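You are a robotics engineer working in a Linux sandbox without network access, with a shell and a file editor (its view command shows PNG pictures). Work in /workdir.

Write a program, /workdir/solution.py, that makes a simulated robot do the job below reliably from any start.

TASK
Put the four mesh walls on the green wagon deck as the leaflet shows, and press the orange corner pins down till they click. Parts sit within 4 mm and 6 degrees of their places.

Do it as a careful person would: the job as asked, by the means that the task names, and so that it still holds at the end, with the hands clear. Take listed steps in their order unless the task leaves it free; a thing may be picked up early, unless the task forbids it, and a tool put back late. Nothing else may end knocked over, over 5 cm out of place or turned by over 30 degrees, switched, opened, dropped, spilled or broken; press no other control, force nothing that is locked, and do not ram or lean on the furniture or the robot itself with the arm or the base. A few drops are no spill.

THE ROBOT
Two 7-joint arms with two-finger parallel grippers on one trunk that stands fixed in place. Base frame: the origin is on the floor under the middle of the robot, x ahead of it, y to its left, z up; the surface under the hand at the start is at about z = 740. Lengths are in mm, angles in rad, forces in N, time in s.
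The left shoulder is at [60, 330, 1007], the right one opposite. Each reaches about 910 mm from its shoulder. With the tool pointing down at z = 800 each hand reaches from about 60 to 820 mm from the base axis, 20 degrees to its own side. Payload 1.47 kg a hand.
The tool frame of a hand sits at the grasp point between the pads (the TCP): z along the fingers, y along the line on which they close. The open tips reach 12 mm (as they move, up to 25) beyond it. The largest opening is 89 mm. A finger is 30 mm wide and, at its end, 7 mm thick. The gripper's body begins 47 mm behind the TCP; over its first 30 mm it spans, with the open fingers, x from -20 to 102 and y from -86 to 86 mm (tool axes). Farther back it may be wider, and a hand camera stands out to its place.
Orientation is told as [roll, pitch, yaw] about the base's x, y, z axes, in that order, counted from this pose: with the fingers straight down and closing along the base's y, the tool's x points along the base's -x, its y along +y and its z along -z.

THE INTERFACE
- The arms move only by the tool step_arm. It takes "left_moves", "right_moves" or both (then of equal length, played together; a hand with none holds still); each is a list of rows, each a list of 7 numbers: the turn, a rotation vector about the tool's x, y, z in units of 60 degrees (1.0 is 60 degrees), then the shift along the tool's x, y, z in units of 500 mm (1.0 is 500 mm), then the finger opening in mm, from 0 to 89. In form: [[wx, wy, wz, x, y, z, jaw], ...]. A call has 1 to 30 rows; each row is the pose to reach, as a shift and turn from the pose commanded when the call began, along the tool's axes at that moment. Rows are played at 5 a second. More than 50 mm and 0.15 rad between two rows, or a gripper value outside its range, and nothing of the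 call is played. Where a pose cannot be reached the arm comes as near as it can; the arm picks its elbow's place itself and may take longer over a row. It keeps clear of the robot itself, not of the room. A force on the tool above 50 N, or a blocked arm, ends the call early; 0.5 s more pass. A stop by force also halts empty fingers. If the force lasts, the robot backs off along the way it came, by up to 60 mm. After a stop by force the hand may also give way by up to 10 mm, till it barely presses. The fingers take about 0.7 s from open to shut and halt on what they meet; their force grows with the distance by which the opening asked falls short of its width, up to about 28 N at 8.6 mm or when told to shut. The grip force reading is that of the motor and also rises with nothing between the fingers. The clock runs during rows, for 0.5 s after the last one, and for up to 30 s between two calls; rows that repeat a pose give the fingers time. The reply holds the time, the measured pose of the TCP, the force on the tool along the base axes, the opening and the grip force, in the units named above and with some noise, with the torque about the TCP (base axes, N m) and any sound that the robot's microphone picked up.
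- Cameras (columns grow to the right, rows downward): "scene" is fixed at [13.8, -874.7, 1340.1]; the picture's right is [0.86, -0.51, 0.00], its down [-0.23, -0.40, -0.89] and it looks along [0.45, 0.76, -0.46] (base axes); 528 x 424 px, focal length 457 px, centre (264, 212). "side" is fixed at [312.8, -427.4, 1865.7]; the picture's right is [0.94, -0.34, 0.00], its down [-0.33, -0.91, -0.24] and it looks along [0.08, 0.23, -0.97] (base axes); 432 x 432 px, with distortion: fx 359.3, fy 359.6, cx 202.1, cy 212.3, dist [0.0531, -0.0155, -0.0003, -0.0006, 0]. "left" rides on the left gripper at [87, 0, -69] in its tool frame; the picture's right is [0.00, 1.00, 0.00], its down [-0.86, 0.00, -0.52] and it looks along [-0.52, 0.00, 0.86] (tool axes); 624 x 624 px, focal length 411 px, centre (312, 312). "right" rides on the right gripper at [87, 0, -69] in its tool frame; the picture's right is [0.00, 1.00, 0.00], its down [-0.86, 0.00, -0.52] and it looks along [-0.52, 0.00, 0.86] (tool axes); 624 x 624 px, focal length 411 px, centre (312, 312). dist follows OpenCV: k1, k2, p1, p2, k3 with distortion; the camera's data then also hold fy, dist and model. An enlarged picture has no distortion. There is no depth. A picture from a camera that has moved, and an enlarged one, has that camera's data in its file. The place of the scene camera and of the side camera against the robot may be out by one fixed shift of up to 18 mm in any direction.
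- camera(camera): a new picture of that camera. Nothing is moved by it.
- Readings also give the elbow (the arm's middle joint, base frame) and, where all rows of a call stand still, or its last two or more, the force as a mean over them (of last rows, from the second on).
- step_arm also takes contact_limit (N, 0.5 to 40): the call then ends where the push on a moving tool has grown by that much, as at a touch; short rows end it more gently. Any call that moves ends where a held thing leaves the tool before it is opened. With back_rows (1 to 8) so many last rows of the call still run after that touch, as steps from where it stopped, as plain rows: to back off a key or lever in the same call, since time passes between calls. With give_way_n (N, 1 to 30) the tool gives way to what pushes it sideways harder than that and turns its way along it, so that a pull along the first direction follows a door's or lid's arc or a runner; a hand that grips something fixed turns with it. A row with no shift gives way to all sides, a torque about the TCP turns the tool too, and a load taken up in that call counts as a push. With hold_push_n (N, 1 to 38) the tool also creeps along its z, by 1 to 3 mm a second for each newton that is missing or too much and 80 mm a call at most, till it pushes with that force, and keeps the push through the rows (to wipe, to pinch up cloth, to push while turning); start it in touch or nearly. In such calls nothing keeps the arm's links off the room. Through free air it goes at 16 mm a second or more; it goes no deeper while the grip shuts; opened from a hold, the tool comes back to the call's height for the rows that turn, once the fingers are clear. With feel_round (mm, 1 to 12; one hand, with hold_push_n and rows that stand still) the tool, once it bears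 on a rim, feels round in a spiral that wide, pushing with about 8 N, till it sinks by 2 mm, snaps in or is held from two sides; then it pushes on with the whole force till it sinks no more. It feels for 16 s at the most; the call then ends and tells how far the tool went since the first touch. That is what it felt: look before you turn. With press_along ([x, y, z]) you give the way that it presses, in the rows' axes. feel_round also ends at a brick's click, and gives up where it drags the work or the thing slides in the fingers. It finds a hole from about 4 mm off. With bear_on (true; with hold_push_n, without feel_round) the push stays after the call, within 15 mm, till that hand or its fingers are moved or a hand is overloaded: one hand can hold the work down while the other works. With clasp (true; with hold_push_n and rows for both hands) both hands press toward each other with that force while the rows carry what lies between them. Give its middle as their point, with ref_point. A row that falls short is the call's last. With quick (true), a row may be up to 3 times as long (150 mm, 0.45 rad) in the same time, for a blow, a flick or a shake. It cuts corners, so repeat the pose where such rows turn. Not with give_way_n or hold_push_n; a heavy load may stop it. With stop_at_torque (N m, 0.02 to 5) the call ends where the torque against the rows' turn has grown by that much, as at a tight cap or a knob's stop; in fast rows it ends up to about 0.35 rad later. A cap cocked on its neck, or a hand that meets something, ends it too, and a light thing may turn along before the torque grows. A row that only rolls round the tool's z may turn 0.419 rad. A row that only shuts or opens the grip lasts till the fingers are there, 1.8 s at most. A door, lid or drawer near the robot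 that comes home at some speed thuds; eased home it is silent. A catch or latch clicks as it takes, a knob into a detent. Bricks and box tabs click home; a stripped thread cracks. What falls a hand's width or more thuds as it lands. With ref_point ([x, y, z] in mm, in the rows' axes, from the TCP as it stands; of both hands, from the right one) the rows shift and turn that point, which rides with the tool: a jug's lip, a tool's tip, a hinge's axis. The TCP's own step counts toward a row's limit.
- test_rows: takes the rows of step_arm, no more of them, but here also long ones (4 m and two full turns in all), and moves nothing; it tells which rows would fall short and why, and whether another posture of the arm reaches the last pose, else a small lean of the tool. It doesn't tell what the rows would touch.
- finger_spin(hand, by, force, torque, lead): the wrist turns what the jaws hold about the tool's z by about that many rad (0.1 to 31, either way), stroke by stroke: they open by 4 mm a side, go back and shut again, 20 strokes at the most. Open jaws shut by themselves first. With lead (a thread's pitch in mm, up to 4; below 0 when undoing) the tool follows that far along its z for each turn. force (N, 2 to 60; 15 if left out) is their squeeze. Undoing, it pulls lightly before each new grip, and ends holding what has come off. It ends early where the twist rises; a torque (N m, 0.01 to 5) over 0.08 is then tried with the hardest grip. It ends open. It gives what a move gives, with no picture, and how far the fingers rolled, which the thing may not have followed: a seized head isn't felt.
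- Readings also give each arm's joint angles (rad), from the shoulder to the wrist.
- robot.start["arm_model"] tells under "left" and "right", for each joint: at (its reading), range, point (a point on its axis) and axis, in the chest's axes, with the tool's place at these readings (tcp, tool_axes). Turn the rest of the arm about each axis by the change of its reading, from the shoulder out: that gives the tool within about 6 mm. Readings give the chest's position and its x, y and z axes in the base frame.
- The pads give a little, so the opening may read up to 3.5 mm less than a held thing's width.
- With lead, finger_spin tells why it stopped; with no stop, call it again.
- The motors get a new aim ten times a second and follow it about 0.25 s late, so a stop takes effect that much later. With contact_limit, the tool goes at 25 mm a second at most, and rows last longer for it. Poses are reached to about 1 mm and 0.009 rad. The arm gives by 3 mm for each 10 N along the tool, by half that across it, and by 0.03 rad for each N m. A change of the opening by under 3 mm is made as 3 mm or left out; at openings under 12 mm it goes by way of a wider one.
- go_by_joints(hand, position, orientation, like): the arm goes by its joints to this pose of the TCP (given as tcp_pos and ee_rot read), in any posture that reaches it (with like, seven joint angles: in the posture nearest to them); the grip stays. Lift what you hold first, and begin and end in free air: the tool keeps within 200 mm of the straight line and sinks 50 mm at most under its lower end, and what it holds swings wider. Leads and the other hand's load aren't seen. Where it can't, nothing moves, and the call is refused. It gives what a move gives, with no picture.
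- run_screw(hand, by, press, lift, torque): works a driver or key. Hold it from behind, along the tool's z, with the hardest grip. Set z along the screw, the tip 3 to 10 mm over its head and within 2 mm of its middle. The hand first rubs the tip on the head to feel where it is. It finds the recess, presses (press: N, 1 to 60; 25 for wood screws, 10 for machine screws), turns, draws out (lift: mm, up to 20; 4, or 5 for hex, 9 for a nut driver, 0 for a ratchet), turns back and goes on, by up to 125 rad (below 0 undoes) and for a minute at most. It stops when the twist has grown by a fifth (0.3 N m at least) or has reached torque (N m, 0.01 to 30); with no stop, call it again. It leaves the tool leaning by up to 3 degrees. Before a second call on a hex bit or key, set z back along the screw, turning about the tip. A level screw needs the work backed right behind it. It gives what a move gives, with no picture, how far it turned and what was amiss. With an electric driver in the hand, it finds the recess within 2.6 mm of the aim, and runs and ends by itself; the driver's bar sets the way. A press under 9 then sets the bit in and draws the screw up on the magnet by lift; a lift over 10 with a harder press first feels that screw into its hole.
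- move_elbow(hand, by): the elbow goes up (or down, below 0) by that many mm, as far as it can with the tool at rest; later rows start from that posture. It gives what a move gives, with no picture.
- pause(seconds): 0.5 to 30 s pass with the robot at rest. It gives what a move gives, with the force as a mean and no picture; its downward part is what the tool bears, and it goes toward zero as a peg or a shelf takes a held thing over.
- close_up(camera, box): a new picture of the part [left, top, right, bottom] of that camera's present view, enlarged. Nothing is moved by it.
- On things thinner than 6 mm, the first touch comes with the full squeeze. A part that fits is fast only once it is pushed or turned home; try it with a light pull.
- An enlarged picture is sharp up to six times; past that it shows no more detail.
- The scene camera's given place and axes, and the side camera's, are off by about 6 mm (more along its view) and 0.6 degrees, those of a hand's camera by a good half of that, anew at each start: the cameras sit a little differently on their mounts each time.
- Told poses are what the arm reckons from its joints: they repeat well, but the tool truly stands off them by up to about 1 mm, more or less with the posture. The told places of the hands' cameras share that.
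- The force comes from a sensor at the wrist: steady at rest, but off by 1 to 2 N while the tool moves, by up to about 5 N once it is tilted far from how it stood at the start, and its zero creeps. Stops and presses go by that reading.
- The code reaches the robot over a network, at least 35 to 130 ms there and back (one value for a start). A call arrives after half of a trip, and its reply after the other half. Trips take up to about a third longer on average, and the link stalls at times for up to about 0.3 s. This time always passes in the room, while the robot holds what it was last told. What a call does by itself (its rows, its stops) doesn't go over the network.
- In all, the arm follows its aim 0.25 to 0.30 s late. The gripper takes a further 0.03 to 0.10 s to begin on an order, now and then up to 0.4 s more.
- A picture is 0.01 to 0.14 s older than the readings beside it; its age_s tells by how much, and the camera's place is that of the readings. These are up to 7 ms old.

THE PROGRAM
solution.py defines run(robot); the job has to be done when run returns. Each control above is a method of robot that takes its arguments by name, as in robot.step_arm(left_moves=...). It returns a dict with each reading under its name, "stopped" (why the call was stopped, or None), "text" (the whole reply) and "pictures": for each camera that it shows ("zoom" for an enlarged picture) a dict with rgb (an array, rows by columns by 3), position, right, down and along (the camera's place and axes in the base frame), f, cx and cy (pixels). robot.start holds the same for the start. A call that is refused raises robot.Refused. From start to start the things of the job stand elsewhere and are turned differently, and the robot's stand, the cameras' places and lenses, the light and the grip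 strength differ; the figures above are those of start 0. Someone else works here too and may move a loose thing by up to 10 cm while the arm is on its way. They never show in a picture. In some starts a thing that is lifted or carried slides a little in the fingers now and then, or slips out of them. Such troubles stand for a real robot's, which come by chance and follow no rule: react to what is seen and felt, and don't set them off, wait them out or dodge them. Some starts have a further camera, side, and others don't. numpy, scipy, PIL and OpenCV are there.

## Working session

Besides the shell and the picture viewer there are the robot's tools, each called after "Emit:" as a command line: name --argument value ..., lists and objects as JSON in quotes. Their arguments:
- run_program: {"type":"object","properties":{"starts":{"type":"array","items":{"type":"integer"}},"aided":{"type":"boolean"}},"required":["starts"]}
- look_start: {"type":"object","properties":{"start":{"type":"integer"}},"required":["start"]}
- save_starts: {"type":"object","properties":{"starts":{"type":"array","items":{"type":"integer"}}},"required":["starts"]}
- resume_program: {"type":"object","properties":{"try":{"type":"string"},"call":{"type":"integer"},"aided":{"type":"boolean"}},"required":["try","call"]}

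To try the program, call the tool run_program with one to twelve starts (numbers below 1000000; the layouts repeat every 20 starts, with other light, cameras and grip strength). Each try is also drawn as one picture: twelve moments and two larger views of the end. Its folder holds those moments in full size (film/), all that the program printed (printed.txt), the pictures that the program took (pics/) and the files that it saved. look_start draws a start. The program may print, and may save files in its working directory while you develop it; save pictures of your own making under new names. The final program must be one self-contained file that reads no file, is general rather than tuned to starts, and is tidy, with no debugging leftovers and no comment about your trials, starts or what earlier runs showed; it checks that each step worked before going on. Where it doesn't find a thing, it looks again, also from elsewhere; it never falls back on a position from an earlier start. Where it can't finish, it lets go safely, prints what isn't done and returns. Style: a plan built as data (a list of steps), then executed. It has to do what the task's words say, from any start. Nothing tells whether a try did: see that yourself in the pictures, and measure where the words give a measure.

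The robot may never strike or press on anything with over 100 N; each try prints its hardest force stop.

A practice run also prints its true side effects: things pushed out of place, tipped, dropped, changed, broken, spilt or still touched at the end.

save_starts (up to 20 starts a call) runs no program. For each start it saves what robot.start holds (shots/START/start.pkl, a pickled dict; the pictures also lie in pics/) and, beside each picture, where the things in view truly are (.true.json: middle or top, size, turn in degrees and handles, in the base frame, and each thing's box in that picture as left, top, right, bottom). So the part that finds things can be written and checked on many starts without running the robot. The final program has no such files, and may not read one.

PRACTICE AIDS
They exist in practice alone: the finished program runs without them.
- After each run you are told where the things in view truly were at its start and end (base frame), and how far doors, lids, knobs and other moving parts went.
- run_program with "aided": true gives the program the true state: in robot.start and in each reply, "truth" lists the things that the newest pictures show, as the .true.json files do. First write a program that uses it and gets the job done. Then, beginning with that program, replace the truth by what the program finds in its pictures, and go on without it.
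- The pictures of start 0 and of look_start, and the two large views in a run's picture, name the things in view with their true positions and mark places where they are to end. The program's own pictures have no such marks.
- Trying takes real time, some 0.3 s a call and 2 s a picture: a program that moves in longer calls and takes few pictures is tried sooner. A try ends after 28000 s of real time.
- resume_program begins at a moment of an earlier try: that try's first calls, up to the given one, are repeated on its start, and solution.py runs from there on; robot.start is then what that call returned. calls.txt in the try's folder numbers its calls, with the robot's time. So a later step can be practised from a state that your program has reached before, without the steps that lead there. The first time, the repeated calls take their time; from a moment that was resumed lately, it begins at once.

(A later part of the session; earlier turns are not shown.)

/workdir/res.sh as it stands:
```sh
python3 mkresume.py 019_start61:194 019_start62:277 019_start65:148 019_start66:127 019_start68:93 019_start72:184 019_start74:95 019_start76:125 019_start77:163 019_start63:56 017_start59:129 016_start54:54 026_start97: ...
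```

```bash
cd /workdir && sed -n 520,900p core.py
```

```text
    red, green, _ = np.moveaxis(cv2.GaussianBlur(view.rgb, (0, 0), 1.5), -1, 0)
    rise = np.gradient((green - red) / (green + 40), axis=1).astype(np.float32)
    edges = rise / (np.abs(rise) + 0.015)
    depths, shifts = np.meshgrid(np.arange(-22, 26, 0.25), np.arange(-1.6, 1.7, 0.1), indexing="ij")
    match = 1.0
    for side in (-1, 1):
        lines = np.broadcast_arrays(np.linspace(45, 78, 40), shifts.reshape(-1, 1) + side * BAR / 2,
                                    depths.reshape(-1, 1) + 2)
        match *= np.maximum(-side * view.sample(edges, tool.point(np.stack(lines, -1))).mean(axis=1), 0)
    return depths.flat[match.argmax()] if match.max() > 0.2 else None


def held_pin_reach(view, tool):
    """How far a held pin's tip lies beyond the grasp point, from its head's lower rim, or None."""
    depths = np.arange(-2, 45, 0.2)
    front = np.stack(np.broadcast_arrays(HEAD_WIDTH / 2, np.linspace(-2, 2, 9)[:, None], depths), -1)
    orange = orangeness(view.sample(view.rgb, tool.point(front)).mean(axis=0))
    fall = ndimage.gaussian_filter1d(-orange, 3, order=1)
    return depths[fall.argmax()] + PIN_LENGTH - HEAD_HEIGHT + 1 if fall.max() > 0.02 else None


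def spot_tip(view, guess, step=0.2):
    """The place of a hanging pin's tip near guess and level with it, or None."""
    sight = unit(guess - view.place)
    across = unit(np.cross(sight, UP))
    flat = level_grid(np.zeros(3), 24, step)
    grid = guess + flat[..., :1] * np.cross(sight, across) + flat[..., 1:2] * across
    edges = edge_field(view, grid, step)
    ahead, aside, _ = np.moveaxis(level_grid(np.zeros(3), 12, step), -1, 0)
    shape = np.abs(aside) < np.interp(-ahead, [-0.7, -0.4, 0.6, 1.9, 2.9], [0, 1, 2, 2.9, 3.05])
    shape = cv2.GaussianBlur(shape.astype(float), (0, 0), 0.25 / step)
    normal = np.gradient(shape, axis=0) + 1j * np.gradient(shape, axis=1)
    stretches = (ahead > -2, (ahead <= -2) & (aside > 0), (ahead <= -2) & (aside < 0))
    match = np.cbrt(np.prod([outline_match(edges, stretch * np.abs(normal), normal) for stretch in stretches], 0))
    match *= distance(flat, 0) < 12
    return view.on_level(view.pixel(grid[peak(match)]), guess[2]) if match.max() > 0.55 else None


# ---------------------------------------------------------------- the hands

class Hand(Pose):
    """One arm with its gripper and camera. It keeps the deck's pose as this arm reckons it."""

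    def __init__(self, robot, name):
        self.robot, self.name = robot, name
        self.side = 1 if name == "left" else -1
        self.mirror = np.array([1, self.side, 1])
        self.inward = -self.side * QUARTER
        self.mount = np.zeros(6)
        self.deck = None
        self.jaw = 89
        self.holding = False
        self.put_back_at = None
        self.read(robot.start)

    def read(self, reply):
        self.place = np.array(reply[f"{self.name}_tcp_pos"], float)
        self.axes = Rotation.from_euler("xyz", reply[f"{self.name}_ee_rot"]).as_matrix() @ np.diag([-1, 1, -1])
        self.force = np.array(reply[f"{self.name}_ft_force"], float)
        self.width = reply[f"{self.name}_grip_width"]
        heard = [line for line in reply.get("text", "").splitlines() if "heard:" in line]
        self.clicked = any(word in line for line in heard for word in ("snap", "click"))

    # Moving

    def shift(self, shift, turn=np.zeros(3), stride=40, rest=1, **options):
        """Shift and turn the tool, both told along the base's axes. Returns whether it was stopped."""
        count = int(np.clip(np.ceil(max(np.linalg.norm(shift) / stride, np.linalg.norm(turn) / 0.13)), 1, 26))
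        whole = np.append(turn @ self.axes / (np.pi / 3), shift @ self.axes / 500)
        rows = [[*(whole * min(row / count, 1)).tolist(), self.jaw] for row in range(1, count + rest + 1)]
        reply = self.robot.step_arm(**{f"{self.name}_moves": rows}, **options)
        self.read(reply)
        if self.holding and self.width < SHAFT_WIDTH / 2:
            self.holding = False
            raise Trouble("it slipped out of the fingers")
        return bool(reply["stopped"])

    def turn_to(self, axes):
        return Rotation.from_matrix(axes @ self.axes.T).as_rotvec()

    def move(self, pose, **options):
        """Go straight to a pose; a wide turn goes by way of facing ahead, which the wrist can follow."""
        if np.linalg.norm(self.turn_to(pose.axes)) > 2.2:
            if self.shift((pose.place - self.place) / 2, self.turn_to(facing(0)), **options):
                return True
        return self.shift(pose.place - self.place, self.turn_to(pose.axes), **options)

    def travel(self, pose):
        if self.move(pose):
            raise Trouble(f"the {self.name} hand was stopped on its way")

    def settle(self, pose, lever=np.zeros(3)):
        """Bring the tool, or a point that rides with it, as near to a pose as the joints' play allows."""
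        def miss(turn=np.zeros(3)):
            return pose.place - self.place - turned(turn) @ self.axes @ lever

        for _ in range(5):
            askew = np.abs(self.turn_to(pose.axes)).max() > 0.0055
            if not askew and np.abs(miss()).max() < 0.6:
                return
            turn = askew * beyond(self.turn_to(pose.axes), 0.003)
            if self.shift(beyond(miss(turn), 0.25), turn, stride=8, contact_limit=6):
                break
        if np.linalg.norm(miss()) > 2.5:
            raise Trouble(f"the {self.name} hand cannot get to its place")

    def rise_to(self, z):
        if self.place[2] < z - 2:
            self.shift((z - self.place[2]) * UP)

    def set_jaw(self, opening):
        self.jaw, self.holding = opening, False
        self.shift(np.zeros(3), rest=3)

    def park(self):
        """Go up and out to the side, into a posture from which the whole kit is in easy reach."""
        self.rise_to(PARK[2] - 30)
        try:
            self.read(self.robot.go_by_joints(hand=self.name, position=(PARK * self.mirror).tolist(),
                                              orientation=[0, 0, np.pi], like=EASY_POSTURE))
        except self.robot.Refused:
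            self.move(Pose(PARK * self.mirror, facing(0)))

    # Looking

    def put_camera(self, place, heading, lean):
        self.jaw = 89
        axes = facing(heading, lean)
        self.travel(Pose(place - axes @ CAMERA_PLACE, axes))

    def put_camera_over(self, point):
        """Look down from above a point, facing so that the wrist is clear of both shoulders and in reach."""
        def strain(heading):
            wrist = (point - 155 * level_direction(heading)) * self.mirror
            own, other = (distance(wrist[:2], SHOULDER[:2] * [1, side]) for side in (1, -1))
            return max(0, 250 - own, 300 - other, own - 560) + 10 * abs(heading - now)

        now = np.arctan2(self.axes[1, 0], self.axes[0, 0])
        height = max(self.deck.place[2] + LOOK_HEIGHT, point[2] + 190)
        self.put_camera(np.append(point[:2], height), min(np.linspace(-QUARTER, QUARTER, 13), key=strain), 0.3)

    def look(self):
        return View(self.robot.camera(camera=self.name)["pictures"][self.name], self.mount)

    def look_closely(self, point, radius):
        """An enlarged picture of a ball of that radius round a point."""
        seen = (self.own(point) - CAMERA_PLACE) @ CAMERA_AXES
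        half = int(np.clip(CAMERA_FOCAL * radius / seen[2], 52, CAMERA_SIZE / 2))
        middle = np.clip(CAMERA_SIZE / 2 + CAMERA_FOCAL * seen[:2] / seen[2], half, CAMERA_SIZE - half).astype(int)
        box = [*(middle - half).tolist(), *(middle + half).tolist()]
        return View(self.robot.close_up(camera=self.name, box=box)["pictures"]["zoom"], self.mount)

    def pinpoint(self, guess, across, spot, reach=32):
        """Where a feature near guess is, by sightings from stations on either side of it, or None."""
        rays = []
        for tried, offset in enumerate((-30, 30, 55, -55)):
            if tried - len(rays) >= 2:
                break
            self.put_camera_over(guess + offset * across)
            view = self.look_closely(guess, reach + 14)
            pixel = spot(view, guess, reach)
            if pixel is None:
                continue
            ray = (view.place, view.ray(pixel))
            for other in rays:
                point, miss = cross_rays([other, ray])
                if miss < 0.7 and distance(other[0], ray[0]) > 45 and abs(point[2] - guess[2]) < 60:
                    return point
            rays.append(ray)
        return None

    def look_round(self, point, line, length):
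        """Pictures from above of the wider surroundings of a stretch of that length along a line."""
        stations = Pose(point, upright_along(line, AHEAD)).at_height(max(self.deck.place[2] + 200, point[2] + 90))
        views = []
        for row, along in enumerate(np.linspace(-0.5, 0.5, 3) * (length + 40)):
            for across in np.array([-130, 0, 130]) * (-1) ** row:
                self.put_camera_over(stations.point([along, across, 0]))
                views.append(self.look())
        return views

    def look_across(self, point):
        """Pictures from this hand's own side of what the other hand shows at a point."""
        views = []
        for bearing, slant in ((0, 0.7), (-0.45, 0.85), (0, 1.1), (0.45, 0.85)):
            heading = self.inward + bearing
            station = point + 350 * (np.cos(slant) * UP - np.sin(slant) * level_direction(heading))
            self.put_camera(station, heading, slant + 0.4)
            views.append(self.look())
        return views

    # Handling

    def grasp(self, grip, width, opening, feel=0):
        """Come in along the fingers, the last bit by feel if asked, and grip a part of that width."""
        self.jaw = opening
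        self.travel(grip.moved(-60 * grip.axes[:, 2]))
        near = grip.moved(-feel * grip.axes[:, 2])
        if self.move(near, stride=8, contact_limit=6):
            raise Trouble("the fingers met something on their way in")
        self.settle(near)
        if feel:
            self.shift(1.6 * feel * grip.axes[:, 2], stride=3, contact_limit=3)
        self.set_jaw(0)
        if not -4 < self.width - width < 6:
            raise Trouble("the fingers did not close on it")
        self.holding, self.put_back_at = True, Pose(self.place, self.axes)

    def take(self, grip, width, feel=0):
        """Come over a part, grip it and draw it off what it stands in or lies on."""
        self.jaw = GRIP_OPENING
        self.travel(grip.moved(-130 * grip.axes[:, 2]))
        self.grasp(grip, width, GRIP_OPENING, feel)
        away = -grip.axes[:, 2] if grip.axes[2, 2] < -0.98 else UP
        if self.shift(30 * away, stride=12, rest=0, contact_limit=20):
            self.holding = False
            raise Trouble("it is stuck")

    def carry_over(self, pose, height=CARRY_HEIGHT):
        """Lift what is held clear of the kit and carry it over a pose."""
        self.rise_to(self.deck.place[2] + height)
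        self.travel(pose.at_height(max(self.deck.place[2] + height, pose.place[2])))

    def clear_of(self, grip):
        """A pose drawn back from a grip in the air and off to this hand's own side."""
        return grip.moved(-65 * grip.axes[:, 2] + 130 * self.side * LEFT)

    def withdraw(self):
        """Let go of what the other hand holds in the air, and get out of its way."""
        self.set_jaw(60)
        clear = self.clear_of(self)
        self.shift(-65 * self.axes[:, 2], stride=20)
        self.move(clear)
        self.park()

    def let_go(self):
        """Open a little and rise clear of the kit."""
        self.set_jaw(min(self.width + 20, 89))
        self.rise_to(self.deck.place[2] + LOOK_HEIGHT - 90)

    def back_off(self):
        """Put back whatever is still held, and let go."""
        if self.holding:
            with suppress(Trouble):
                self.carry_over(self.put_back_at, max(CARRY_HEIGHT, self.place[2] - self.deck.place[2]))
                self.settle(self.put_back_at.at_height(self.place[2]))
                self.move(self.put_back_at, stride=8, contact_limit=6)
        self.let_go()


# ---------------------------------------------------------------- the parts

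@dataclass(frozen=True)
class Grip:
    """The tool's pose in a part's frame. A makeshift grip is taken by feel and changed in the air afterwards."""
    tool: Pose
    awkwardness: float
    makeshift: bool


def bar_grip(along=0, roll=0, bar_z=BAR / 2):
    """A grip on a wall's long bar. Rolled by a quarter turn, the fingers pinch its edges from above the mesh."""
    pinch = abs(roll) == QUARTER
    axes, depth = turned(roll * AHEAD), -SHUT_TIPS if pinch else GRIP_DEPTH - BAR / 2
    tool = Pose(bar_z * UP + axes @ [along, 0, depth], axes)
    return Grip(tool, abs(along) / 30 + (6 if pinch else 12 * abs(roll)), pinch)


def head_grip(below_top=GRIP_DEPTH, pitch=0):
    """A grip on a pin's head. Pitched away from the shaft, the fingers take it with their tips."""
    axes, depth = turned(pitch * LEFT), HEAD_WIDTH / 4 - SHUT_TIPS if pitch else 0
    return Grip(Pose(below_top * UP + axes @ [0, 0, depth], axes), 3 + below_top / 20 if pitch else 0, pitch != 0)


def is_straight(axes, within=0.035):
    """Whether a frame's z is, near enough, along that of the frame it is told in."""
    return abs(axes[2, 2]) > np.cos(within)


class Part:
    """A loose part: where it was last seen, where it was taken since, and how it sits in the fingers."""

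    def __init__(self, pose):
        self.pose, self.taken_to, self.in_hand = pose, None, None
        self.missed_grips = []


class Wall(Part):
    width, middle, spins = BAR, WALL_MIDDLE, (0, np.pi)
    grips = [bar_grip(along, roll, bar_z) for along in range(-60, 61, 5)
             for roll, bar_z in [*product((0, -0.17, 0.17), [BAR / 2]),
                                 *product((-QUARTER, QUARTER), (BAR / 2, WALL_HEIGHT - BAR / 2))]]

    def __init__(self, kind, pose):
        super().__init__(pose)
        self.kind, self.length = kind, kind.length
        self.holders = pose.point([[end * kind.peg_span / 2, 0, WALL_HEIGHT + HOLDER_RADIUS] for end in (-1, 1)])

    def eyes(self):
        return self.pose.point(self.kind.eyes())

    def box(self):
        half = self.kind.eye_span / 2 + EYE_RADII[1]
        return self.pose.point(box_points((-half, -BAR / 2 - 2, -2), (half, BAR / 2 + 2, WALL_HEIGHT + 2)))

    def balls(self):
        """The middles of balls that fill it, and their radius."""
        half = self.kind.eye_span / 2
        return self.pose.point(box_points((-half, 0, BAR / 2), (half, 0, WALL_HEIGHT - BAR / 2), (50, 1, 10))), BAR / 2

    def sight(self, hand, guess):
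        """Its pose by its eyes if it stands upright where it is guessed to, or None."""
        eyes = guess.point(self.kind.eyes())
        for end in np.argsort(distance(eyes, hand.place)):
            eye = hand.pinpoint(eyes[end], guess.axes[:, 1], spot_eye)
            if eye is None or (np.abs((eye - eyes[end]) @ guess.axes) > [25, 5, 8]).any():
                return None
            eyes[end] = eye
        return self.kind.standing(eyes) if abs(distance(*eyes) - self.kind.eye_span) < 3 else None

    def fit(self, views, near, deck, parts):
        """Its pose in some views, however it lies, or None."""
        known = [part.box() for part in parts if isinstance(part, Wall) and part is not self]
        return fit_wall(views, self.kind, near, known + [deck.point(box_points(*bar)) for bar in DECK_BARS])

    def stands_at(self, seat):
        """Whether it was seen upright in a seat, either way round. Heights are seen half as sharply."""
        misses = [(self.eyes()[::way] - seat.point(self.kind.eyes())) * [1, 1, 0.5] for way in (1, -1)]
        return is_straight(self.pose.axes) and distance(np.array(misses), 0).max(axis=1).min() < 3.5


class Pin(Part):
    """A corner pin. Its own frame lies on top of its head, with z along the shaft."""
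    width, length, middle, spins = HEAD_WIDTH, PIN_LENGTH, HEAD_HEIGHT / 2 * UP, np.radians(range(0, 360, 15))
    grips = [head_grip(), *(head_grip(below_top, sense * pitch) for below_top in (1, HEAD_HEIGHT / 2)
                            for sense in (-1, 1) for pitch in np.radians(range(20, 111, 10)))]

    def __init__(self, pose):
        super().__init__(pose)
        self.clicked = False
        self.holders = pose.point(np.outer(PIN_LENGTH - np.arange(0, PIN_HOLDER_HEIGHT, HOLDER_RADIUS), UP))

    def box(self):
        return self.pose.point(self.middle + box_points([-0.8 * HEAD_WIDTH] * 3, [0.8 * HEAD_WIDTH] * 3))

    def balls(self):
        """The middles of balls that fill it, and their radius."""
        return self.pose.point(np.linspace(self.middle, PIN_LENGTH * UP, 20)), HEAD_WIDTH / 2

    def sight(self, hand, guess):
        """Its pose by its head if it stands upright where it is guessed to, or None."""
        head = hand.pinpoint(guess.place - HEAD_SEEN_BELOW_TOP * UP, hand.deck.axes[:, 0], spot_head)
        if head is None or distance(head[:2], guess.place[:2]) > 8:
            return None
        return Pose(head + HEAD_SEEN_BELOW_TOP * UP, facing(0))

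    def fit(self, views, near, deck, parts):
        """Its pose in some views, however it lies, or None."""
        return fit_pin(views, near, [part.box() for part in parts if isinstance(part, Pin) and part is not self])


# ---------------------------------------------------------------- the job

@dataclass
class Step:
    stage: int
    text: str
    action: callable
    hand: Hand
    part: Part
    on_deck: np.ndarray


class Job:
    def __init__(self, robot):
        self.hands = self.left, self.right = Hand(robot, "left"), Hand(robot, "right")
        self.walls, self.pins = [], []

    def helper_of(self, hand):
        return self.right if hand is self.left else self.left
```

```bash
cd /workdir && sed -n 900,1260p core.py
```

```text
    # Looking the kit over

    def clear_hands(self):
        for hand in self.hands:
            hand.rise_to(PARK[2] - 30)
        for hand in sorted(self.hands, key=lambda hand: -hand.side * hand.place[1]):
            hand.park()

    def find_deck(self):
        for hand in self.hands:
            for place, heading, lean in DECK_SEARCH:
                hand.put_camera(place * hand.mirror, heading * hand.side, lean)
                view = hand.look()
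                deck = match_deck(view)
                if deck is not None:
                    return hand, fit_deck([view], deck, hand.mount, 12, [0] * 6 + [20, 20, 20, 0.1])[0]
            hand.park()
        raise Trouble("the deck was not found")

    def survey(self, hand, deck, aside=0):
        """Look the kit over with one hand, and gauge its camera's mount on the deck's holes."""
        views = []
        for place, heading, lean in SURVEY_FROM_DECK:
            hand.put_camera(deck.place + np.add(place, [aside, aside, 0]) * hand.mirror, heading * hand.side, lean)
            views.append(hand.look())
        hand.park()
        for reach in (14, 4):
            deck, mount, agreed = fit_deck(views, deck, hand.mount, reach, [4] * 3 + [0.007] * 3 + [20, 20, 20, 0.1])
            hand.deck, hand.mount = deck, mount
        return views, agreed >= 24

    def find_kit(self):
        first, deck = self.find_deck()
        views = []
        for aside in (0, 35, -35):
            gauged = []
            for hand in (first, self.helper_of(first)):
                new_views, good = self.survey(hand, deck, aside)
                views += new_views
                gauged.append(good)
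            deck, self.walls, self.pins = first.deck, [], []
            for kind in (LONG_SIDE, LONG_SIDE, SHORT_END, SHORT_END):
                pose = find_standing_wall(views, deck, kind, [wall.eyes() for wall in self.walls])
                self.walls += [] if pose is None else [Wall(kind, pose)]
            for _ in CORNERS:
                head = find_head(views, deck.point(WALL_FOOT), 550, [pin.box() for pin in self.pins])
                self.pins += [] if head is None else [Pin(Pose(head + Pin.middle, facing(0)))]
            if all(gauged) and len(self.walls) == len(self.pins) == 4:
                return
        raise Trouble(f"only {len(self.walls)} walls and {len(self.pins)} pins were made out round the deck")

    # The plan

    def plan(self):
        """The leaflet's order: the short ends, the long sides, then the pins."""
        corners = {(x > 0, y > 0): np.array([x, y, 0.0]) for x, y, _ in CORNERS}
        steps = []

        def walls(kind):
            return sorted((wall for wall in self.walls if wall.kind is kind), key=lambda wall: -wall.pose.place[1])

        for hand, wall in zip(self.hands, walls(SHORT_END)):
            ends = np.array([corners[far, hand is self.left] for far in (False, True)])
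            steps.append(Step(1, f"the {hand.name} short end", self.stand_wall, hand, wall, ends))
        for hand, wall in zip(self.hands, walls(LONG_SIDE)):
            far = (hand is self.left) == (self.left.deck.place[1] >= 0)
            ends = np.array([corners[far, left] for left in (False, True)])
            steps.append(Step(2, f"the {'far' if far else 'near'} long side", self.stand_wall, hand, wall, ends))
        pins = sorted(self.pins, key=lambda pin: -pin.pose.place[1])
        for hand, pair in zip(self.hands, (pins[:2], pins[2:])):
            for far, pin in zip((False, True), sorted(pair, key=lambda pin: pin.pose.place[0])):
                text = f"the {'far' if far else 'near'} {hand.name} pin"
                steps.append(Step(3, text, self.lock_corner, hand, pin, corners[far, hand is self.left]))
        return steps

    def carry_out(self, step):
        """Repeat a step's action until that finds its part in place. Returns whether it did."""
        helper = self.helper_of(step.hand)
        for _ in range(ATTEMPTS):
            try:
                if step.action(step.hand, step.part, step.on_deck):
                    return True
            except Trouble as trouble:
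                print(f"{step.text}: {trouble}")
                if distance(helper.place, PARK * helper.mirror) > 20:
                    helper.back_off()
                    helper.park()
                step.hand.back_off()
        return False

    # Finding a part and picking it up

    def search(self, hand, part, near):
        """The pose of a part that stands, leans or lies round about a pose, or None."""
        for _ in range(3):
            middle = near.point(part.middle)
            views = hand.look_round(middle, near.axes[:, 0], part.length)
            near = part.fit(views, middle, hand.deck, self.walls + self.pins)
            if near is None or distance(near.point(part.middle), middle) < 80:
                return near
        return None

    def locate(self, hand, part, seat):
        """Find a part where it was taken, where it was last seen, or else round about these and the deck."""
        def sightings():
            places = [pose for pose in (part.taken_to, part.pose) if pose is not None]
            yield from (part.sight(hand, pose) for pose in places if is_straight(pose.axes))
            places += [Pose(hand.deck.point(WALL_FOOT), seat.axes), seat]
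            yield from (self.search(hand, part, pose) for pose in places)

        pose = next(filter(None, sightings()), None)
        if pose is None:
            raise Trouble("it is not seen anywhere")
        part.pose, part.taken_to = pose, None

    def choose_grip(self, hand, part):
        """The plainest grip on a part for which the hand has room and reach, and the part's pose to go with it."""
        ground = min(hand.deck.place[2] - DECK_ABOVE_BOARD, part.pose.point(part.middle)[2] - part.width / 2)
        balls = [other.balls() for other in self.walls + self.pins if other is not part]
        balls += [(other.holders, HOLDER_RADIUS) for other in self.walls + self.pins]
        balls += [(hand.deck.point(box_points((-125, -210, 0), (125, 210, 0), (21, 35, 1))), 0)]
        middles = np.concatenate([points for points, _ in balls])
        radii = np.concatenate([np.full(len(points), radius) for points, radius in balls])

        def cost(choice):
            grip, pose = choice
            tool = pose @ grip.tool
            x, y, z = tool.own(middles).T[..., None]
            least_x, most_x, most_y, most_z = HAND_BLOCKS.T
            gaps = np.maximum(np.maximum(least_x - x, x - most_x), np.maximum(np.abs(y) - most_y, z - most_z))
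            crowding = max(0, 4 - (gaps.min(axis=1) - radii).min())
            scraping = max(0, 4 + ground - tool.point(HAND_CORNERS)[:, 2].min())
            stretch = max(0, distance(tool.point(WRIST), SHOULDER * hand.mirror) - WRIST_REACH)
            lean = np.arccos(np.clip(-tool.axes[2, 2], -1, 1))
            missed = sum(distance(tool.point(WRIST / 4), other.point(WRIST / 4)) < 20 for other in part.missed_grips)
            twist = -tool.axes[:, 0] @ [1, -hand.side, 0]
            return (crowding + scraping / 2 + stretch / 5 + grip.awkwardness + lean + 6 * lean ** 3
                    + 4 * missed + 0.3 * twist)

        return min(product(part.grips, map(part.pose.spun, part.spins)), key=cost)

    def pick_up(self, hand, part):
        """Get a part into the hand, however it lies. Returns the grip that was used."""
        grip, part.pose = self.choose_grip(hand, part)
        tool = part.pose @ grip.tool
        part.missed_grips.append(tool)
        hand.take(tool, part.width, feel=8 * grip.makeshift)
        part.missed_grips.pop()
        middle = part.pose.point(part.middle)
        part.in_hand = grip.tool.inverse().moved((hand.put_back_at.own(middle) - tool.own(middle)) * [1, 0, 1])
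        return grip

    # Changing a grip in the air

    def offer(self, holder, part, pose):
        """Bring the middle of a held part to a pose above the kit."""
        tool = pose @ Pose(-part.middle, np.eye(3)) @ part.in_hand.inverse()
        holder.carry_over(tool, TURNING_HEIGHT)
        holder.travel(tool)

    def hand_over(self, giver, part, grip, width):
        """Let the other hand take a part in the air; grip is the taker's pose in the part's frame."""
        taker, tool = self.helper_of(giver), giver @ part.in_hand @ grip
        taker.travel(taker.clear_of(tool))
        try:
            taker.grasp(tool, width, opening=56)
        except Trouble:
            taker.withdraw()
            raise
        part.in_hand = grip.inverse()
        taker.put_back_at = Pose(taker.deck.point(WALL_MIDDLE), facing(taker.inward))
        giver.withdraw()

    def gauge_wall(self, hand, wall):
        """Show a held wall to the other hand's camera, to learn how it sits in the fingers."""
        helper = self.helper_of(hand)
        showing = Pose(SHOWING_PLACE * hand.mirror, facing(0))
        hand.carry_over(showing, TURNING_HEIGHT if hand.axes[2, 2] > -0.5 else CARRY_HEIGHT)
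        hand.travel(showing)
        middle = (hand @ wall.in_hand).point(WALL_MIDDLE)
        seen = wall.fit(helper.look_across(middle), middle, helper.deck, self.walls)
        helper.park()
        if seen is None:
            raise Trouble("it is not seen in the fingers")
        wall.in_hand = hand.inverse() @ seen.spun(np.pi * (seen.axes[:, 0] @ hand.axes[:, 0] < 0))
        bar = wall.in_hand.point(BAR / 2 * UP)
        if abs(bar[1]) < BAR / 2:  # The pads centre the top bar and line it up more truly than it is seen.
            line = wall.in_hand.axes[:, 0]
            wall.in_hand = Pose(-bar[1] * LEFT, turned(-np.arctan2(line[1], line[0]) * UP)) @ wall.in_hand

    def regrip_wall(self, hand, wall):
        """Change a pinch for the plain grip, while the other hand lets the wall hang from its end post."""
        helper, place, sideways = self.helper_of(hand), PASSING_PLACE * hand.mirror, facing(hand.inward, QUARTER)
        self.gauge_wall(hand, wall)
        face_on = sideways @ turned(np.sign(wall.in_hand.axes[2, 1]) * QUARTER * AHEAD)
        end_post = np.array([wall.length / 2 - GRIP_DEPTH, 0, WALL_HEIGHT / 2 + wall.kind.eye_drop / 2])
        self.offer(hand, wall, Pose(place, face_on))
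        self.hand_over(hand, wall, Pose(end_post, face_on.T @ facing(0)), BAR)
        self.offer(helper, wall, Pose(place, sideways))
        self.hand_over(helper, wall, bar_grip().tool, BAR)

    def regrip_pin(self, hand, pin):
        """Change a pitched grip for the plain one, while the other hand holds the pin upright by its shaft."""
        helper, upright = self.helper_of(hand), facing(np.sign(pin.in_hand.axes[2, 0]) * hand.inward)
        camera_below = facing(-helper.inward, -QUARTER)
        self.offer(hand, pin, Pose(PASSING_PLACE * hand.mirror, upright))
        self.hand_over(hand, pin, Pose(0.55 * PIN_LENGTH * UP, upright.T @ camera_below), SHAFT_WIDTH)
        self.hand_over(helper, pin, Pose(GRIP_DEPTH * UP, upright.T @ facing(0)), HEAD_WIDTH)

    # Standing a wall on the deck

    def seat_of(self, hand, wall, corners):
        """A wall's pose between two corners, turned the way that suits the hand."""
        ends = hand.deck.point(corners)
        return Pose(ends.mean(axis=0) + WALL_HEIGHT * UP, upright_along(ends[1] - ends[0], [1, -hand.side, 0]))

    def check_deck(self, hand, wall, seat):
        """Measure the deck afresh from over a wall's seat, with the hand turned as it will be there."""
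        heading = np.arctan2(seat.axes[1, 0], seat.axes[0, 0])
        hand.put_camera(seat.point([wall.kind.eye_span / 2 - 40, 0, GRIP_DEPTH - 340]), heading, 0.0)
        deck, _, agreed = fit_deck([hand.look()], hand.deck, hand.mount, 10, [0] * 6 + [1.5, 1.5, 0, 0.005])
        if agreed >= 2:
            hand.deck = deck

    def stand_wall(self, hand, wall, corners):
        seat = self.seat_of(hand, wall, corners)
        self.locate(hand, wall, seat)
        if wall.stands_at(seat):
            return True
        self.check_deck(hand, wall, seat)
        seat = self.seat_of(hand, wall, corners)
        grip = self.pick_up(hand, wall)
        square = is_straight(wall.pose.axes) and is_straight(grip.tool.axes)
        if grip.makeshift:
            self.regrip_wall(hand, wall)
        for sure in (square, False, False):
            if not sure:
                self.gauge_wall(hand, wall)
            hand.carry_over(seat @ wall.in_hand.inverse())
            wall.taken_to = seat
            if self.lower_wall(hand, wall, seat):
                hand.let_go()
                return False
        raise Trouble("its pegs do not find their holes")

    def lower_wall(self, hand, wall, seat):
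        """Lower a held wall's pegs into their holes, feeling about for them. Returns whether they went in."""
        def foot():
            lever = wall.in_hand.point(WALL_FOOT)
            if is_straight(wall.in_hand.axes):
                depth = held_wall_depth(hand.look_closely(hand.point([62, 0, 0]), 20), hand)
                lever[2] = lever[2] if depth is None else WALL_HEIGHT + depth
            return lever

        sill = Pose(seat.point(WALL_FOOT), seat.axes @ wall.in_hand.axes.T)
        hand.settle(sill.moved((WALL_HEIGHT + 10) * UP), foot())
        hand.shift(-(WALL_HEIGHT - PEG_LENGTH) * UP, stride=8, contact_limit=5)
        for along, across in FEELING_PATTERN:
            lever = foot()
            hand.settle(sill.moved(seat.axes @ [along, across, -PEG_LENGTH - 10]), lever)
            hand.shift(-(PEG_LENGTH + 20) * UP, stride=5, contact_limit=8)
            if hand.point(lever)[2] - sill.place[2] < 0.7 * PEG_LENGTH:
                return True
            hand.shift(14 * UP, stride=10)
        return False

    # Locking a corner with its pin

    def lock_corner(self, hand, pin, corner):
        place = hand.deck.point(corner + WALL_HEIGHT * UP)
        eye = Pose(place, upright_along(hand.deck.axes[:, 1], place - hand.deck.place))
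        self.locate(hand, pin, eye)
        top = pin.pose.place
        if is_straight(pin.pose.axes, 0.14) and distance(top[:2], place[:2]) < 8 and top[2] > place[2]:
            if pin.clicked and top[2] < place[2] + HEAD_HEIGHT + 12:
                return True
            pin.clicked = self.press_pin(hand, top[2], eye)
            pin.taken_to = eye.at_height(hand.place[2] - SHUT_TIPS)
            hand.move(eye.at_height(hand.place[2] + 100))
            return False
        if is_straight(pin.pose.axes):
            hand.take(Pose(top, eye.axes) @ head_grip().tool, HEAD_WIDTH)
        elif self.pick_up(hand, pin).makeshift:
            self.regrip_pin(hand, pin)
        hand.carry_over(eye)
        pin.taken_to = eye.moved(90 * UP)
        self.thread_pin(hand, eye)
        hand.let_go()
        return False

    def thread_pin(self, hand, eye):
        """Lower a held pin through a corner's two eyes, aiming its tip at the upper one by sight."""
        def look():
            view = hand.look_closely(hand.point([0, 0, 50]), 52)
            reach = held_pin_reach(view, hand)
            return view, np.array([0, 0, PIN_LENGTH - GRIP_DEPTH if reach is None else reach])

        lever = look()[1]
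        for along, across in FEELING_PATTERN:
            hand.settle(eye.moved(20 * UP), lever)
            view, lever = look()
            tip = spot_tip(view, hand.point(lever))
            if tip is not None:
                lever = hand.own(tip)
            pixel = spot_eye(view, eye.place, 5)
            target = eye if pixel is None else Pose(view.on_level(pixel, eye.place[2]), eye.axes)
            hand.settle(target.moved(eye.axes @ [along, across, -12]), lever)
            dragged = hand.shift(-70 * UP, stride=5, contact_limit=3)
            depth = eye.place[2] - hand.point(look()[1])[2]
            if depth > 35 and (dragged or tip is not None):
                return
            hand.shift((depth + 20) * UP, stride=10)
        raise Trouble("its tip does not find the eyes")

    def press_pin(self, hand, top_z, eye):
        """Press a threaded pin home with the shut fingertips. Returns whether it is latched there."""
        home_z = eye.place[2] + HEAD_HEIGHT + SHUT_TIPS
        start = eye.at_height(top_z + SHUT_TIPS + 12)
        hand.jaw = 0
        hand.travel(start.at_height(max(start.place[2] + 20, hand.place[2])))
        hand.travel(start)
        hand.settle(start)
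        unloaded = hand.force
        hand.shift(-25 * UP, stride=5, contact_limit=3)
        for _ in range(26):
            push = hand.force - unloaded
            if hand.clicked or push[2] > PRESS_FORCE or hand.place[2] < home_z - 5:
                break
            tip_in_deck = hand.place[2] < home_z + 13
            sideways = 0.4 * push[:2] if tip_in_deck else beyond((eye.place - hand.place)[:2], 0.4)
            hand.shift(np.append(sideways, -6), beyond(hand.turn_to(eye.axes), 0.004))
        clicked = hand.clicked
        if clicked:
            hand.shift(-2.5 * UP)
        return clicked or (push[2] > PRESS_FORCE and hand.place[2] < home_z + 1)


def run(robot):
    job = Job(robot)
    try:
        job.clear_hands()
        job.find_kit()
    except Trouble as trouble:
        print(f"Nothing is assembled: {trouble}.")
        job.clear_hands()
        return
    undone = []
    for step in job.plan():
        blocked = any(earlier.stage < step.stage for earlier in undone)
        if blocked or not job.carry_out(step):
            undone.append(step)
        if not blocked:
            step.hand.park()
    print("Not done: " + ", ".join(step.text for step in undone) + "." if undone else "The wagon bed is assembled.")
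```

```bash
cd /workdir; cat lg.sh; cat drops.py; cat pindrops.py
```

```text
#!/bin/bash
# lg.sh run from to : compact log
awk -v a=$2 -v b=$3 '{n=substr($2,2)+0; if(n>=a&&n<=b) print}' runs/$1/log.txt | grep -v " pic \|spot_eye\|spot_head" | sed -E 's/ q \[[^]]*\]//; s/ +/ /g; s/, /,/g; s/^ ?[0-9.]+ //; s/stopped in row/ST/' | cut -c1-${4:-170}


# ======== practice only: drop a wall on purpose and record how it lands ========
class _Done(Exception): pass
_S = {}
_co3 = Job.carry_out
def _co4(self, step):
    _S["job"], _S["step"] = self, step; _S["n"] = _S.get("n", -1) + 1
    return _co3(self, step)
Job.carry_out = _co4
_carry = Hand.carry_over
def _carry2(self, point, axes):
    rng = _S["rng"]
    if _S["n"] != _S["which"]: return _carry(self, point, axes)
    job, step = _S["job"], _S["step"]
    if _S["mode"] < 0.7:
        a = rng.uniform(0, 2*np.pi)
        self.shift(rng.uniform(70, 130) * UP + rng.uniform(2, 4.5) * level_direction(a), rng.normal(0, 0.004, 3))
    else:
        self.rise_to(self.deck.middle[2] + CARRY_HEIGHT)
        self.shift(np.append((point - self.place)[:2] * rng.uniform(0.15, 1.0), 0))
    where = self.place.copy()
    self.set_jaw(16); self.holding = False
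    self.let_go()
    call = _N[0]
    line = unit((step.part.eyes[1] - step.part.eyes[0]) * [1, 1, 0]); side = np.cross(UP, line); span = step.part.kind.eye_span
    pics = []
    for a in (-0.5, -0.17, 0.17, 0.5):
        for b in (-130, 0, 130):
            self.put_camera_over(np.append((where + a * (span + 60) * line + b * side)[:2], self.deck.middle[2] + 200))
            r = self.robot.camera(camera=self.name); pics.append((a, b, r["pictures"][self.name]))
            T = r["truth"]; T = T["things"] if isinstance(T, dict) else T
            if a == -0.17 and b == 0: truth = T
    _pk.dump(dict(call=call, where=where, mode=_S["mode"], text=step.text, hand=self.name, mount=self.mount, deck=(self.deck.middle, self.deck.yaw), pics=pics, truth=truth,
                  index=job.walls.index(step.part), walls=[(w.kind.name, w.eyes) for w in job.walls], pins=[p.head for p in job.pins]), open("drop.pkl", "wb"))
    print(step.text, "mode %.2f" % _S["mode"], "call", call, [(t["centre"], t["yaw"], t["tilt"]) for t in truth if t["tilt"]])
    raise _Done
Hand.carry_over = _carry2
_run2 = run
def run(robot):
    rng = _S["rng"] = np.random.default_rng(int(np.asarray(robot.start["pictures"]["scene"]["rgb"]).sum()))
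    _S["which"], _S["mode"] = rng.integers(4), rng.random()
    try: _run2(robot)
    except _Done: pass


# ======== practice only: drop every pin on purpose and record how it lands ========
_S = {"drops": []}
def _truth(r):
    T = r["truth"]; T = T["things"] if isinstance(T, dict) else T
    return [dict(centre=t["centre"], yaw=t["yaw"], tilt=t["tilt"]) for t in T if "pin" in t["name"]]
def _pic(hand):
    r = hand.robot.camera(camera=hand.name); p = dict(r["pictures"][hand.name])
    p["rgb"] = cv2.imencode(".png", np.asarray(p["rgb"], np.uint8))[1]
    return p, _truth(r)
def _rows(hand, shift, k):
    count = int(np.ceil(np.linalg.norm(shift) / 40)); whole = np.append(np.zeros(3), shift @ hand.axes / 500)
    rows = [[*(whole * min(row / count, 1)).tolist(), 0 if row <= k * (count + 1) else 27] for row in range(1, count + 2)]
    hand.read(hand.robot.step_arm(**{f"{hand.name}_moves": rows}))
def _lock(self, hand, pin, corner):
    rng = _S["rng"]
    place = hand.deck.point(corner + WALL_HEIGHT * UP)
    eye = Pose(place, upright_along(hand.deck.axes[:, 1], place - hand.deck.place))
    head = hand.pinpoint(pin.head, hand.deck.axes[:, 0], spot_head)
    if head is None: return True
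    hand.take(Pose(head + (HEAD_SEEN_BELOW_TOP - GRIP_DEPTH) * UP, eye.axes), HEAD_WIDTH)
    hand.holding = False
    mode, k = rng.random(), rng.random()
    if mode < 0.25: _rows(hand, (hand.deck.place[2] + CARRY_HEIGHT - hand.place[2]) * UP + rng.normal(0, 1.5, 3), 0.3 + 0.7 * k)
    else:
        hand.rise_to(hand.deck.place[2] + CARRY_HEIGHT)
        _rows(hand, eye.at_height(hand.place[2]).place - hand.place, k)
    hand.set_jaw(27); call, where = _N[0], hand.place.copy()
    hand.let_go()
    seen = {}
    for p in ((where + head) / 2, where + [80, 0, 0]):
        hand.put_camera_over(np.append(p[:2], 1000))
        for t in _pic(hand)[1]: seen[tuple(t["centre"])] = t
    _S["drops"].append(dict(call=call, where=where, mode=mode, k=k, hand=hand.name, mount=hand.mount, deck=(hand.deck.place, hand.deck.axes), holder=head, corner=place))
    old = [np.array(c) for c in _S.setdefault("old", [])]
    new = [t for t in seen.values() if t["tilt"] and all(distance(np.array(t["centre"]), c) > 6 for c in old)]
    print(hand.name, "mode %.2f k %.2f call %d" % (mode, k, call), [((np.array(t["centre"]) - hand.deck.place).round().tolist(), t["tilt"]) for t in new])
    _S["old"] += [t["centre"] for t in new]
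    if new:
        c = np.array(new[0]["centre"]); pics = []
        for off in ((-90, -90), (-90, 90), (0, 0), (90, 90), (90, -90)):
            hand.put_camera_over(np.append(c[:2] + off + rng.normal(0, 5, 2), c[2]))
            pics.append(_pic(hand))
        _S["drops"][-1].update(truth=new[0], pics=pics)
    _S["job"] = self
    return True
Job.lock_corner = _lock
_run2 = run
def run(robot):
    _S["rng"] = np.random.default_rng(int(np.asarray(robot.start["pictures"]["scene"]["rgb"]).sum()))
    _run2(robot)
    job, surveys = _S["job"], {}
    for hand in job.hands:
        surveys[hand.name] = []
        for place, heading, lean in SURVEY_FROM_DECK:
            hand.put_camera(hand.deck.place + np.array(place) * hand.mirror, heading * hand.side, lean)
            surveys[hand.name].append(_pic(hand))
        hand.park()
    _pk.dump(dict(drops=_S["drops"], surveys=surveys, walls=[(w.kind is SHORT_END, w.pose.place, w.pose.axes) for w in job.walls]), open("pindrops.pkl", "wb"))
```

```bash
cd /workdir && sh res.sh && ls runs | tail -5
```

```text
027_start2
027_start5
027_start6
027_start9
028_start97
```

Emit:
resume_program --try "027_start0" --call 298

```text
start 0: the program ran to its end; ended at 627 s after 106 calls; force stops 0; side effects: none; picture: runs/029_start0/film.png
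truly, at the start (base frame, mm): short mesh end middle [419.0, 185.0, 811.0], turned 0.0 degrees; long mesh side middle [601.0, 120.0, 811.0], turned -90.0 degrees; short mesh end middle [419.0, -385.0, 811.0], turned 0.0 degrees; long mesh side middle [601.0, -320.0, 811.0], turned -90.0 degrees; corner pin middle [358.0, 265.0, 819.0], turned -90.0 degrees; corner pin middle [448.0, 265.0, 819.0], turned -90.0 degrees; corner pin middle [358.0, -465.0, 819.0], turned -90.0 degrees; corner pin middle [448.0, -465.0, 819.0], turned -90.0 degrees; wagon deck middle [424.0, -100.0, 762.0], turned -90.0 degrees; wagon bed kit board middle [453.0, -100.0, 768.0], turned -90.0 degrees
truly, at the end (base frame, mm): short mesh end middle [424.0, 100.0, 813.0], turned 0.0 degrees; long mesh side middle [309.0, -100.0, 813.0], turned -90.0 degrees; short mesh end middle [425.0, -300.0, 813.0], turned 0.0 degrees; long mesh side middle [539.0, -100.0, 813.0], turned -90.0 degrees; corner pin middle [309.0, 100.0, 827.0], turned -12.0 degrees; corner pin middle [448.0, 265.0, 819.0], turned -90.0 degrees; corner pin middle [358.0, -465.0, 819.0], turned -90.0 degrees; corner pin middle [448.0, -465.0, 819.0], turned -90.0 degrees
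the near left pin True 626.8 106
```

Emit:
resume_program --try "027_start9" --call 191

```text
start 9: the program ran to its end; ended at 611 s after 211 calls; force stops 0; side effects: none; picture: runs/030_start9/film.png
truly, at the start (base frame, mm): short mesh end middle [369.0, 185.0, 811.0], turned 0.0 degrees; long mesh side middle [551.0, 120.0, 811.0], turned -90.0 degrees; short mesh end middle [369.0, -385.0, 811.0], turned 0.0 degrees; long mesh side middle [551.0, -320.0, 811.0], turned -90.0 degrees; corner pin middle [308.0, 265.0, 819.0], turned -90.0 degrees; corner pin middle [398.0, 265.0, 819.0], turned -90.0 degrees; corner pin middle [308.0, -465.0, 819.0], turned -90.0 degrees; corner pin middle [398.0, -465.0, 819.0], turned -90.0 degrees; wagon deck middle [374.0, -100.0, 762.0], turned -90.0 degrees; wagon bed kit board middle [403.0, -100.0, 768.0], turned -90.0 degrees
truly, at the end (base frame, mm): short mesh end middle [374.0, 100.0, 813.0], turned 0.0 degrees; long mesh side middle [260.0, -101.0, 813.0], turned -90.0 degrees; short mesh end middle [375.0, -300.0, 813.0], turned 0.0 degrees; long mesh side middle [489.0, -100.0, 813.0], turned -90.0 degrees; corner pin middle [259.0, 100.0, 827.0], turned 43.0 degrees; corner pin middle [398.0, 265.0, 819.0], turned -90.0 degrees; corner pin middle [308.0, -465.0, 819.0], turned -90.0 degrees; corner pin middle [398.0, -465.0, 819.0], turned -90.0 degrees
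the near left pin: the fingers met something on their way in
the near left pin: the fingers did not close on it
the near left pin: the left hand cannot get to its place
the near left pin True 611.2 211
```

Emit:
resume_program --try "027_start14" --call 198

```text
start 14: the program ran to its end; ended at 488 s after 137 calls; force stops 0; side effects: none; picture: runs/031_start14/film.png
truly, at the start (base frame, mm): short mesh end middle [469.0, 335.0, 811.0], turned 0.0 degrees; long mesh side middle [651.0, 270.0, 811.0], turned -90.0 degrees; short mesh end middle [469.0, -235.0, 811.0], turned 0.0 degrees; long mesh side middle [651.0, -170.0, 811.0], turned -90.0 degrees; corner pin middle [408.0, 415.0, 819.0], turned -90.0 degrees; corner pin middle [498.0, 415.0, 819.0], turned -90.0 degrees; corner pin middle [408.0, -315.0, 819.0], turned -90.0 degrees; corner pin middle [498.0, -315.0, 819.0], turned -90.0 degrees; wagon deck middle [474.0, 50.0, 762.0], turned -90.0 degrees; wagon bed kit board middle [503.0, 50.0, 768.0], turned -90.0 degrees
truly, at the end (base frame, mm): short mesh end middle [474.0, 250.0, 813.0], turned 0.0 degrees; long mesh side middle [589.0, 50.0, 813.0], turned -90.0 degrees; short mesh end middle [475.0, -150.0, 813.0], turned 0.0 degrees; long mesh side middle [359.0, 50.0, 814.0], turned -90.0 degrees; corner pin middle [359.0, 250.0, 827.0], turned -11.0 degrees; corner pin middle [498.0, 415.0, 819.0], turned -90.0 degrees; corner pin middle [408.0, -315.0, 819.0], turned -90.0 degrees; corner pin middle [498.0, -315.0, 819.0], turned -90.0 degrees
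the near left pin: the fingers met something on their way in
the near left pin True 487.8 137
```

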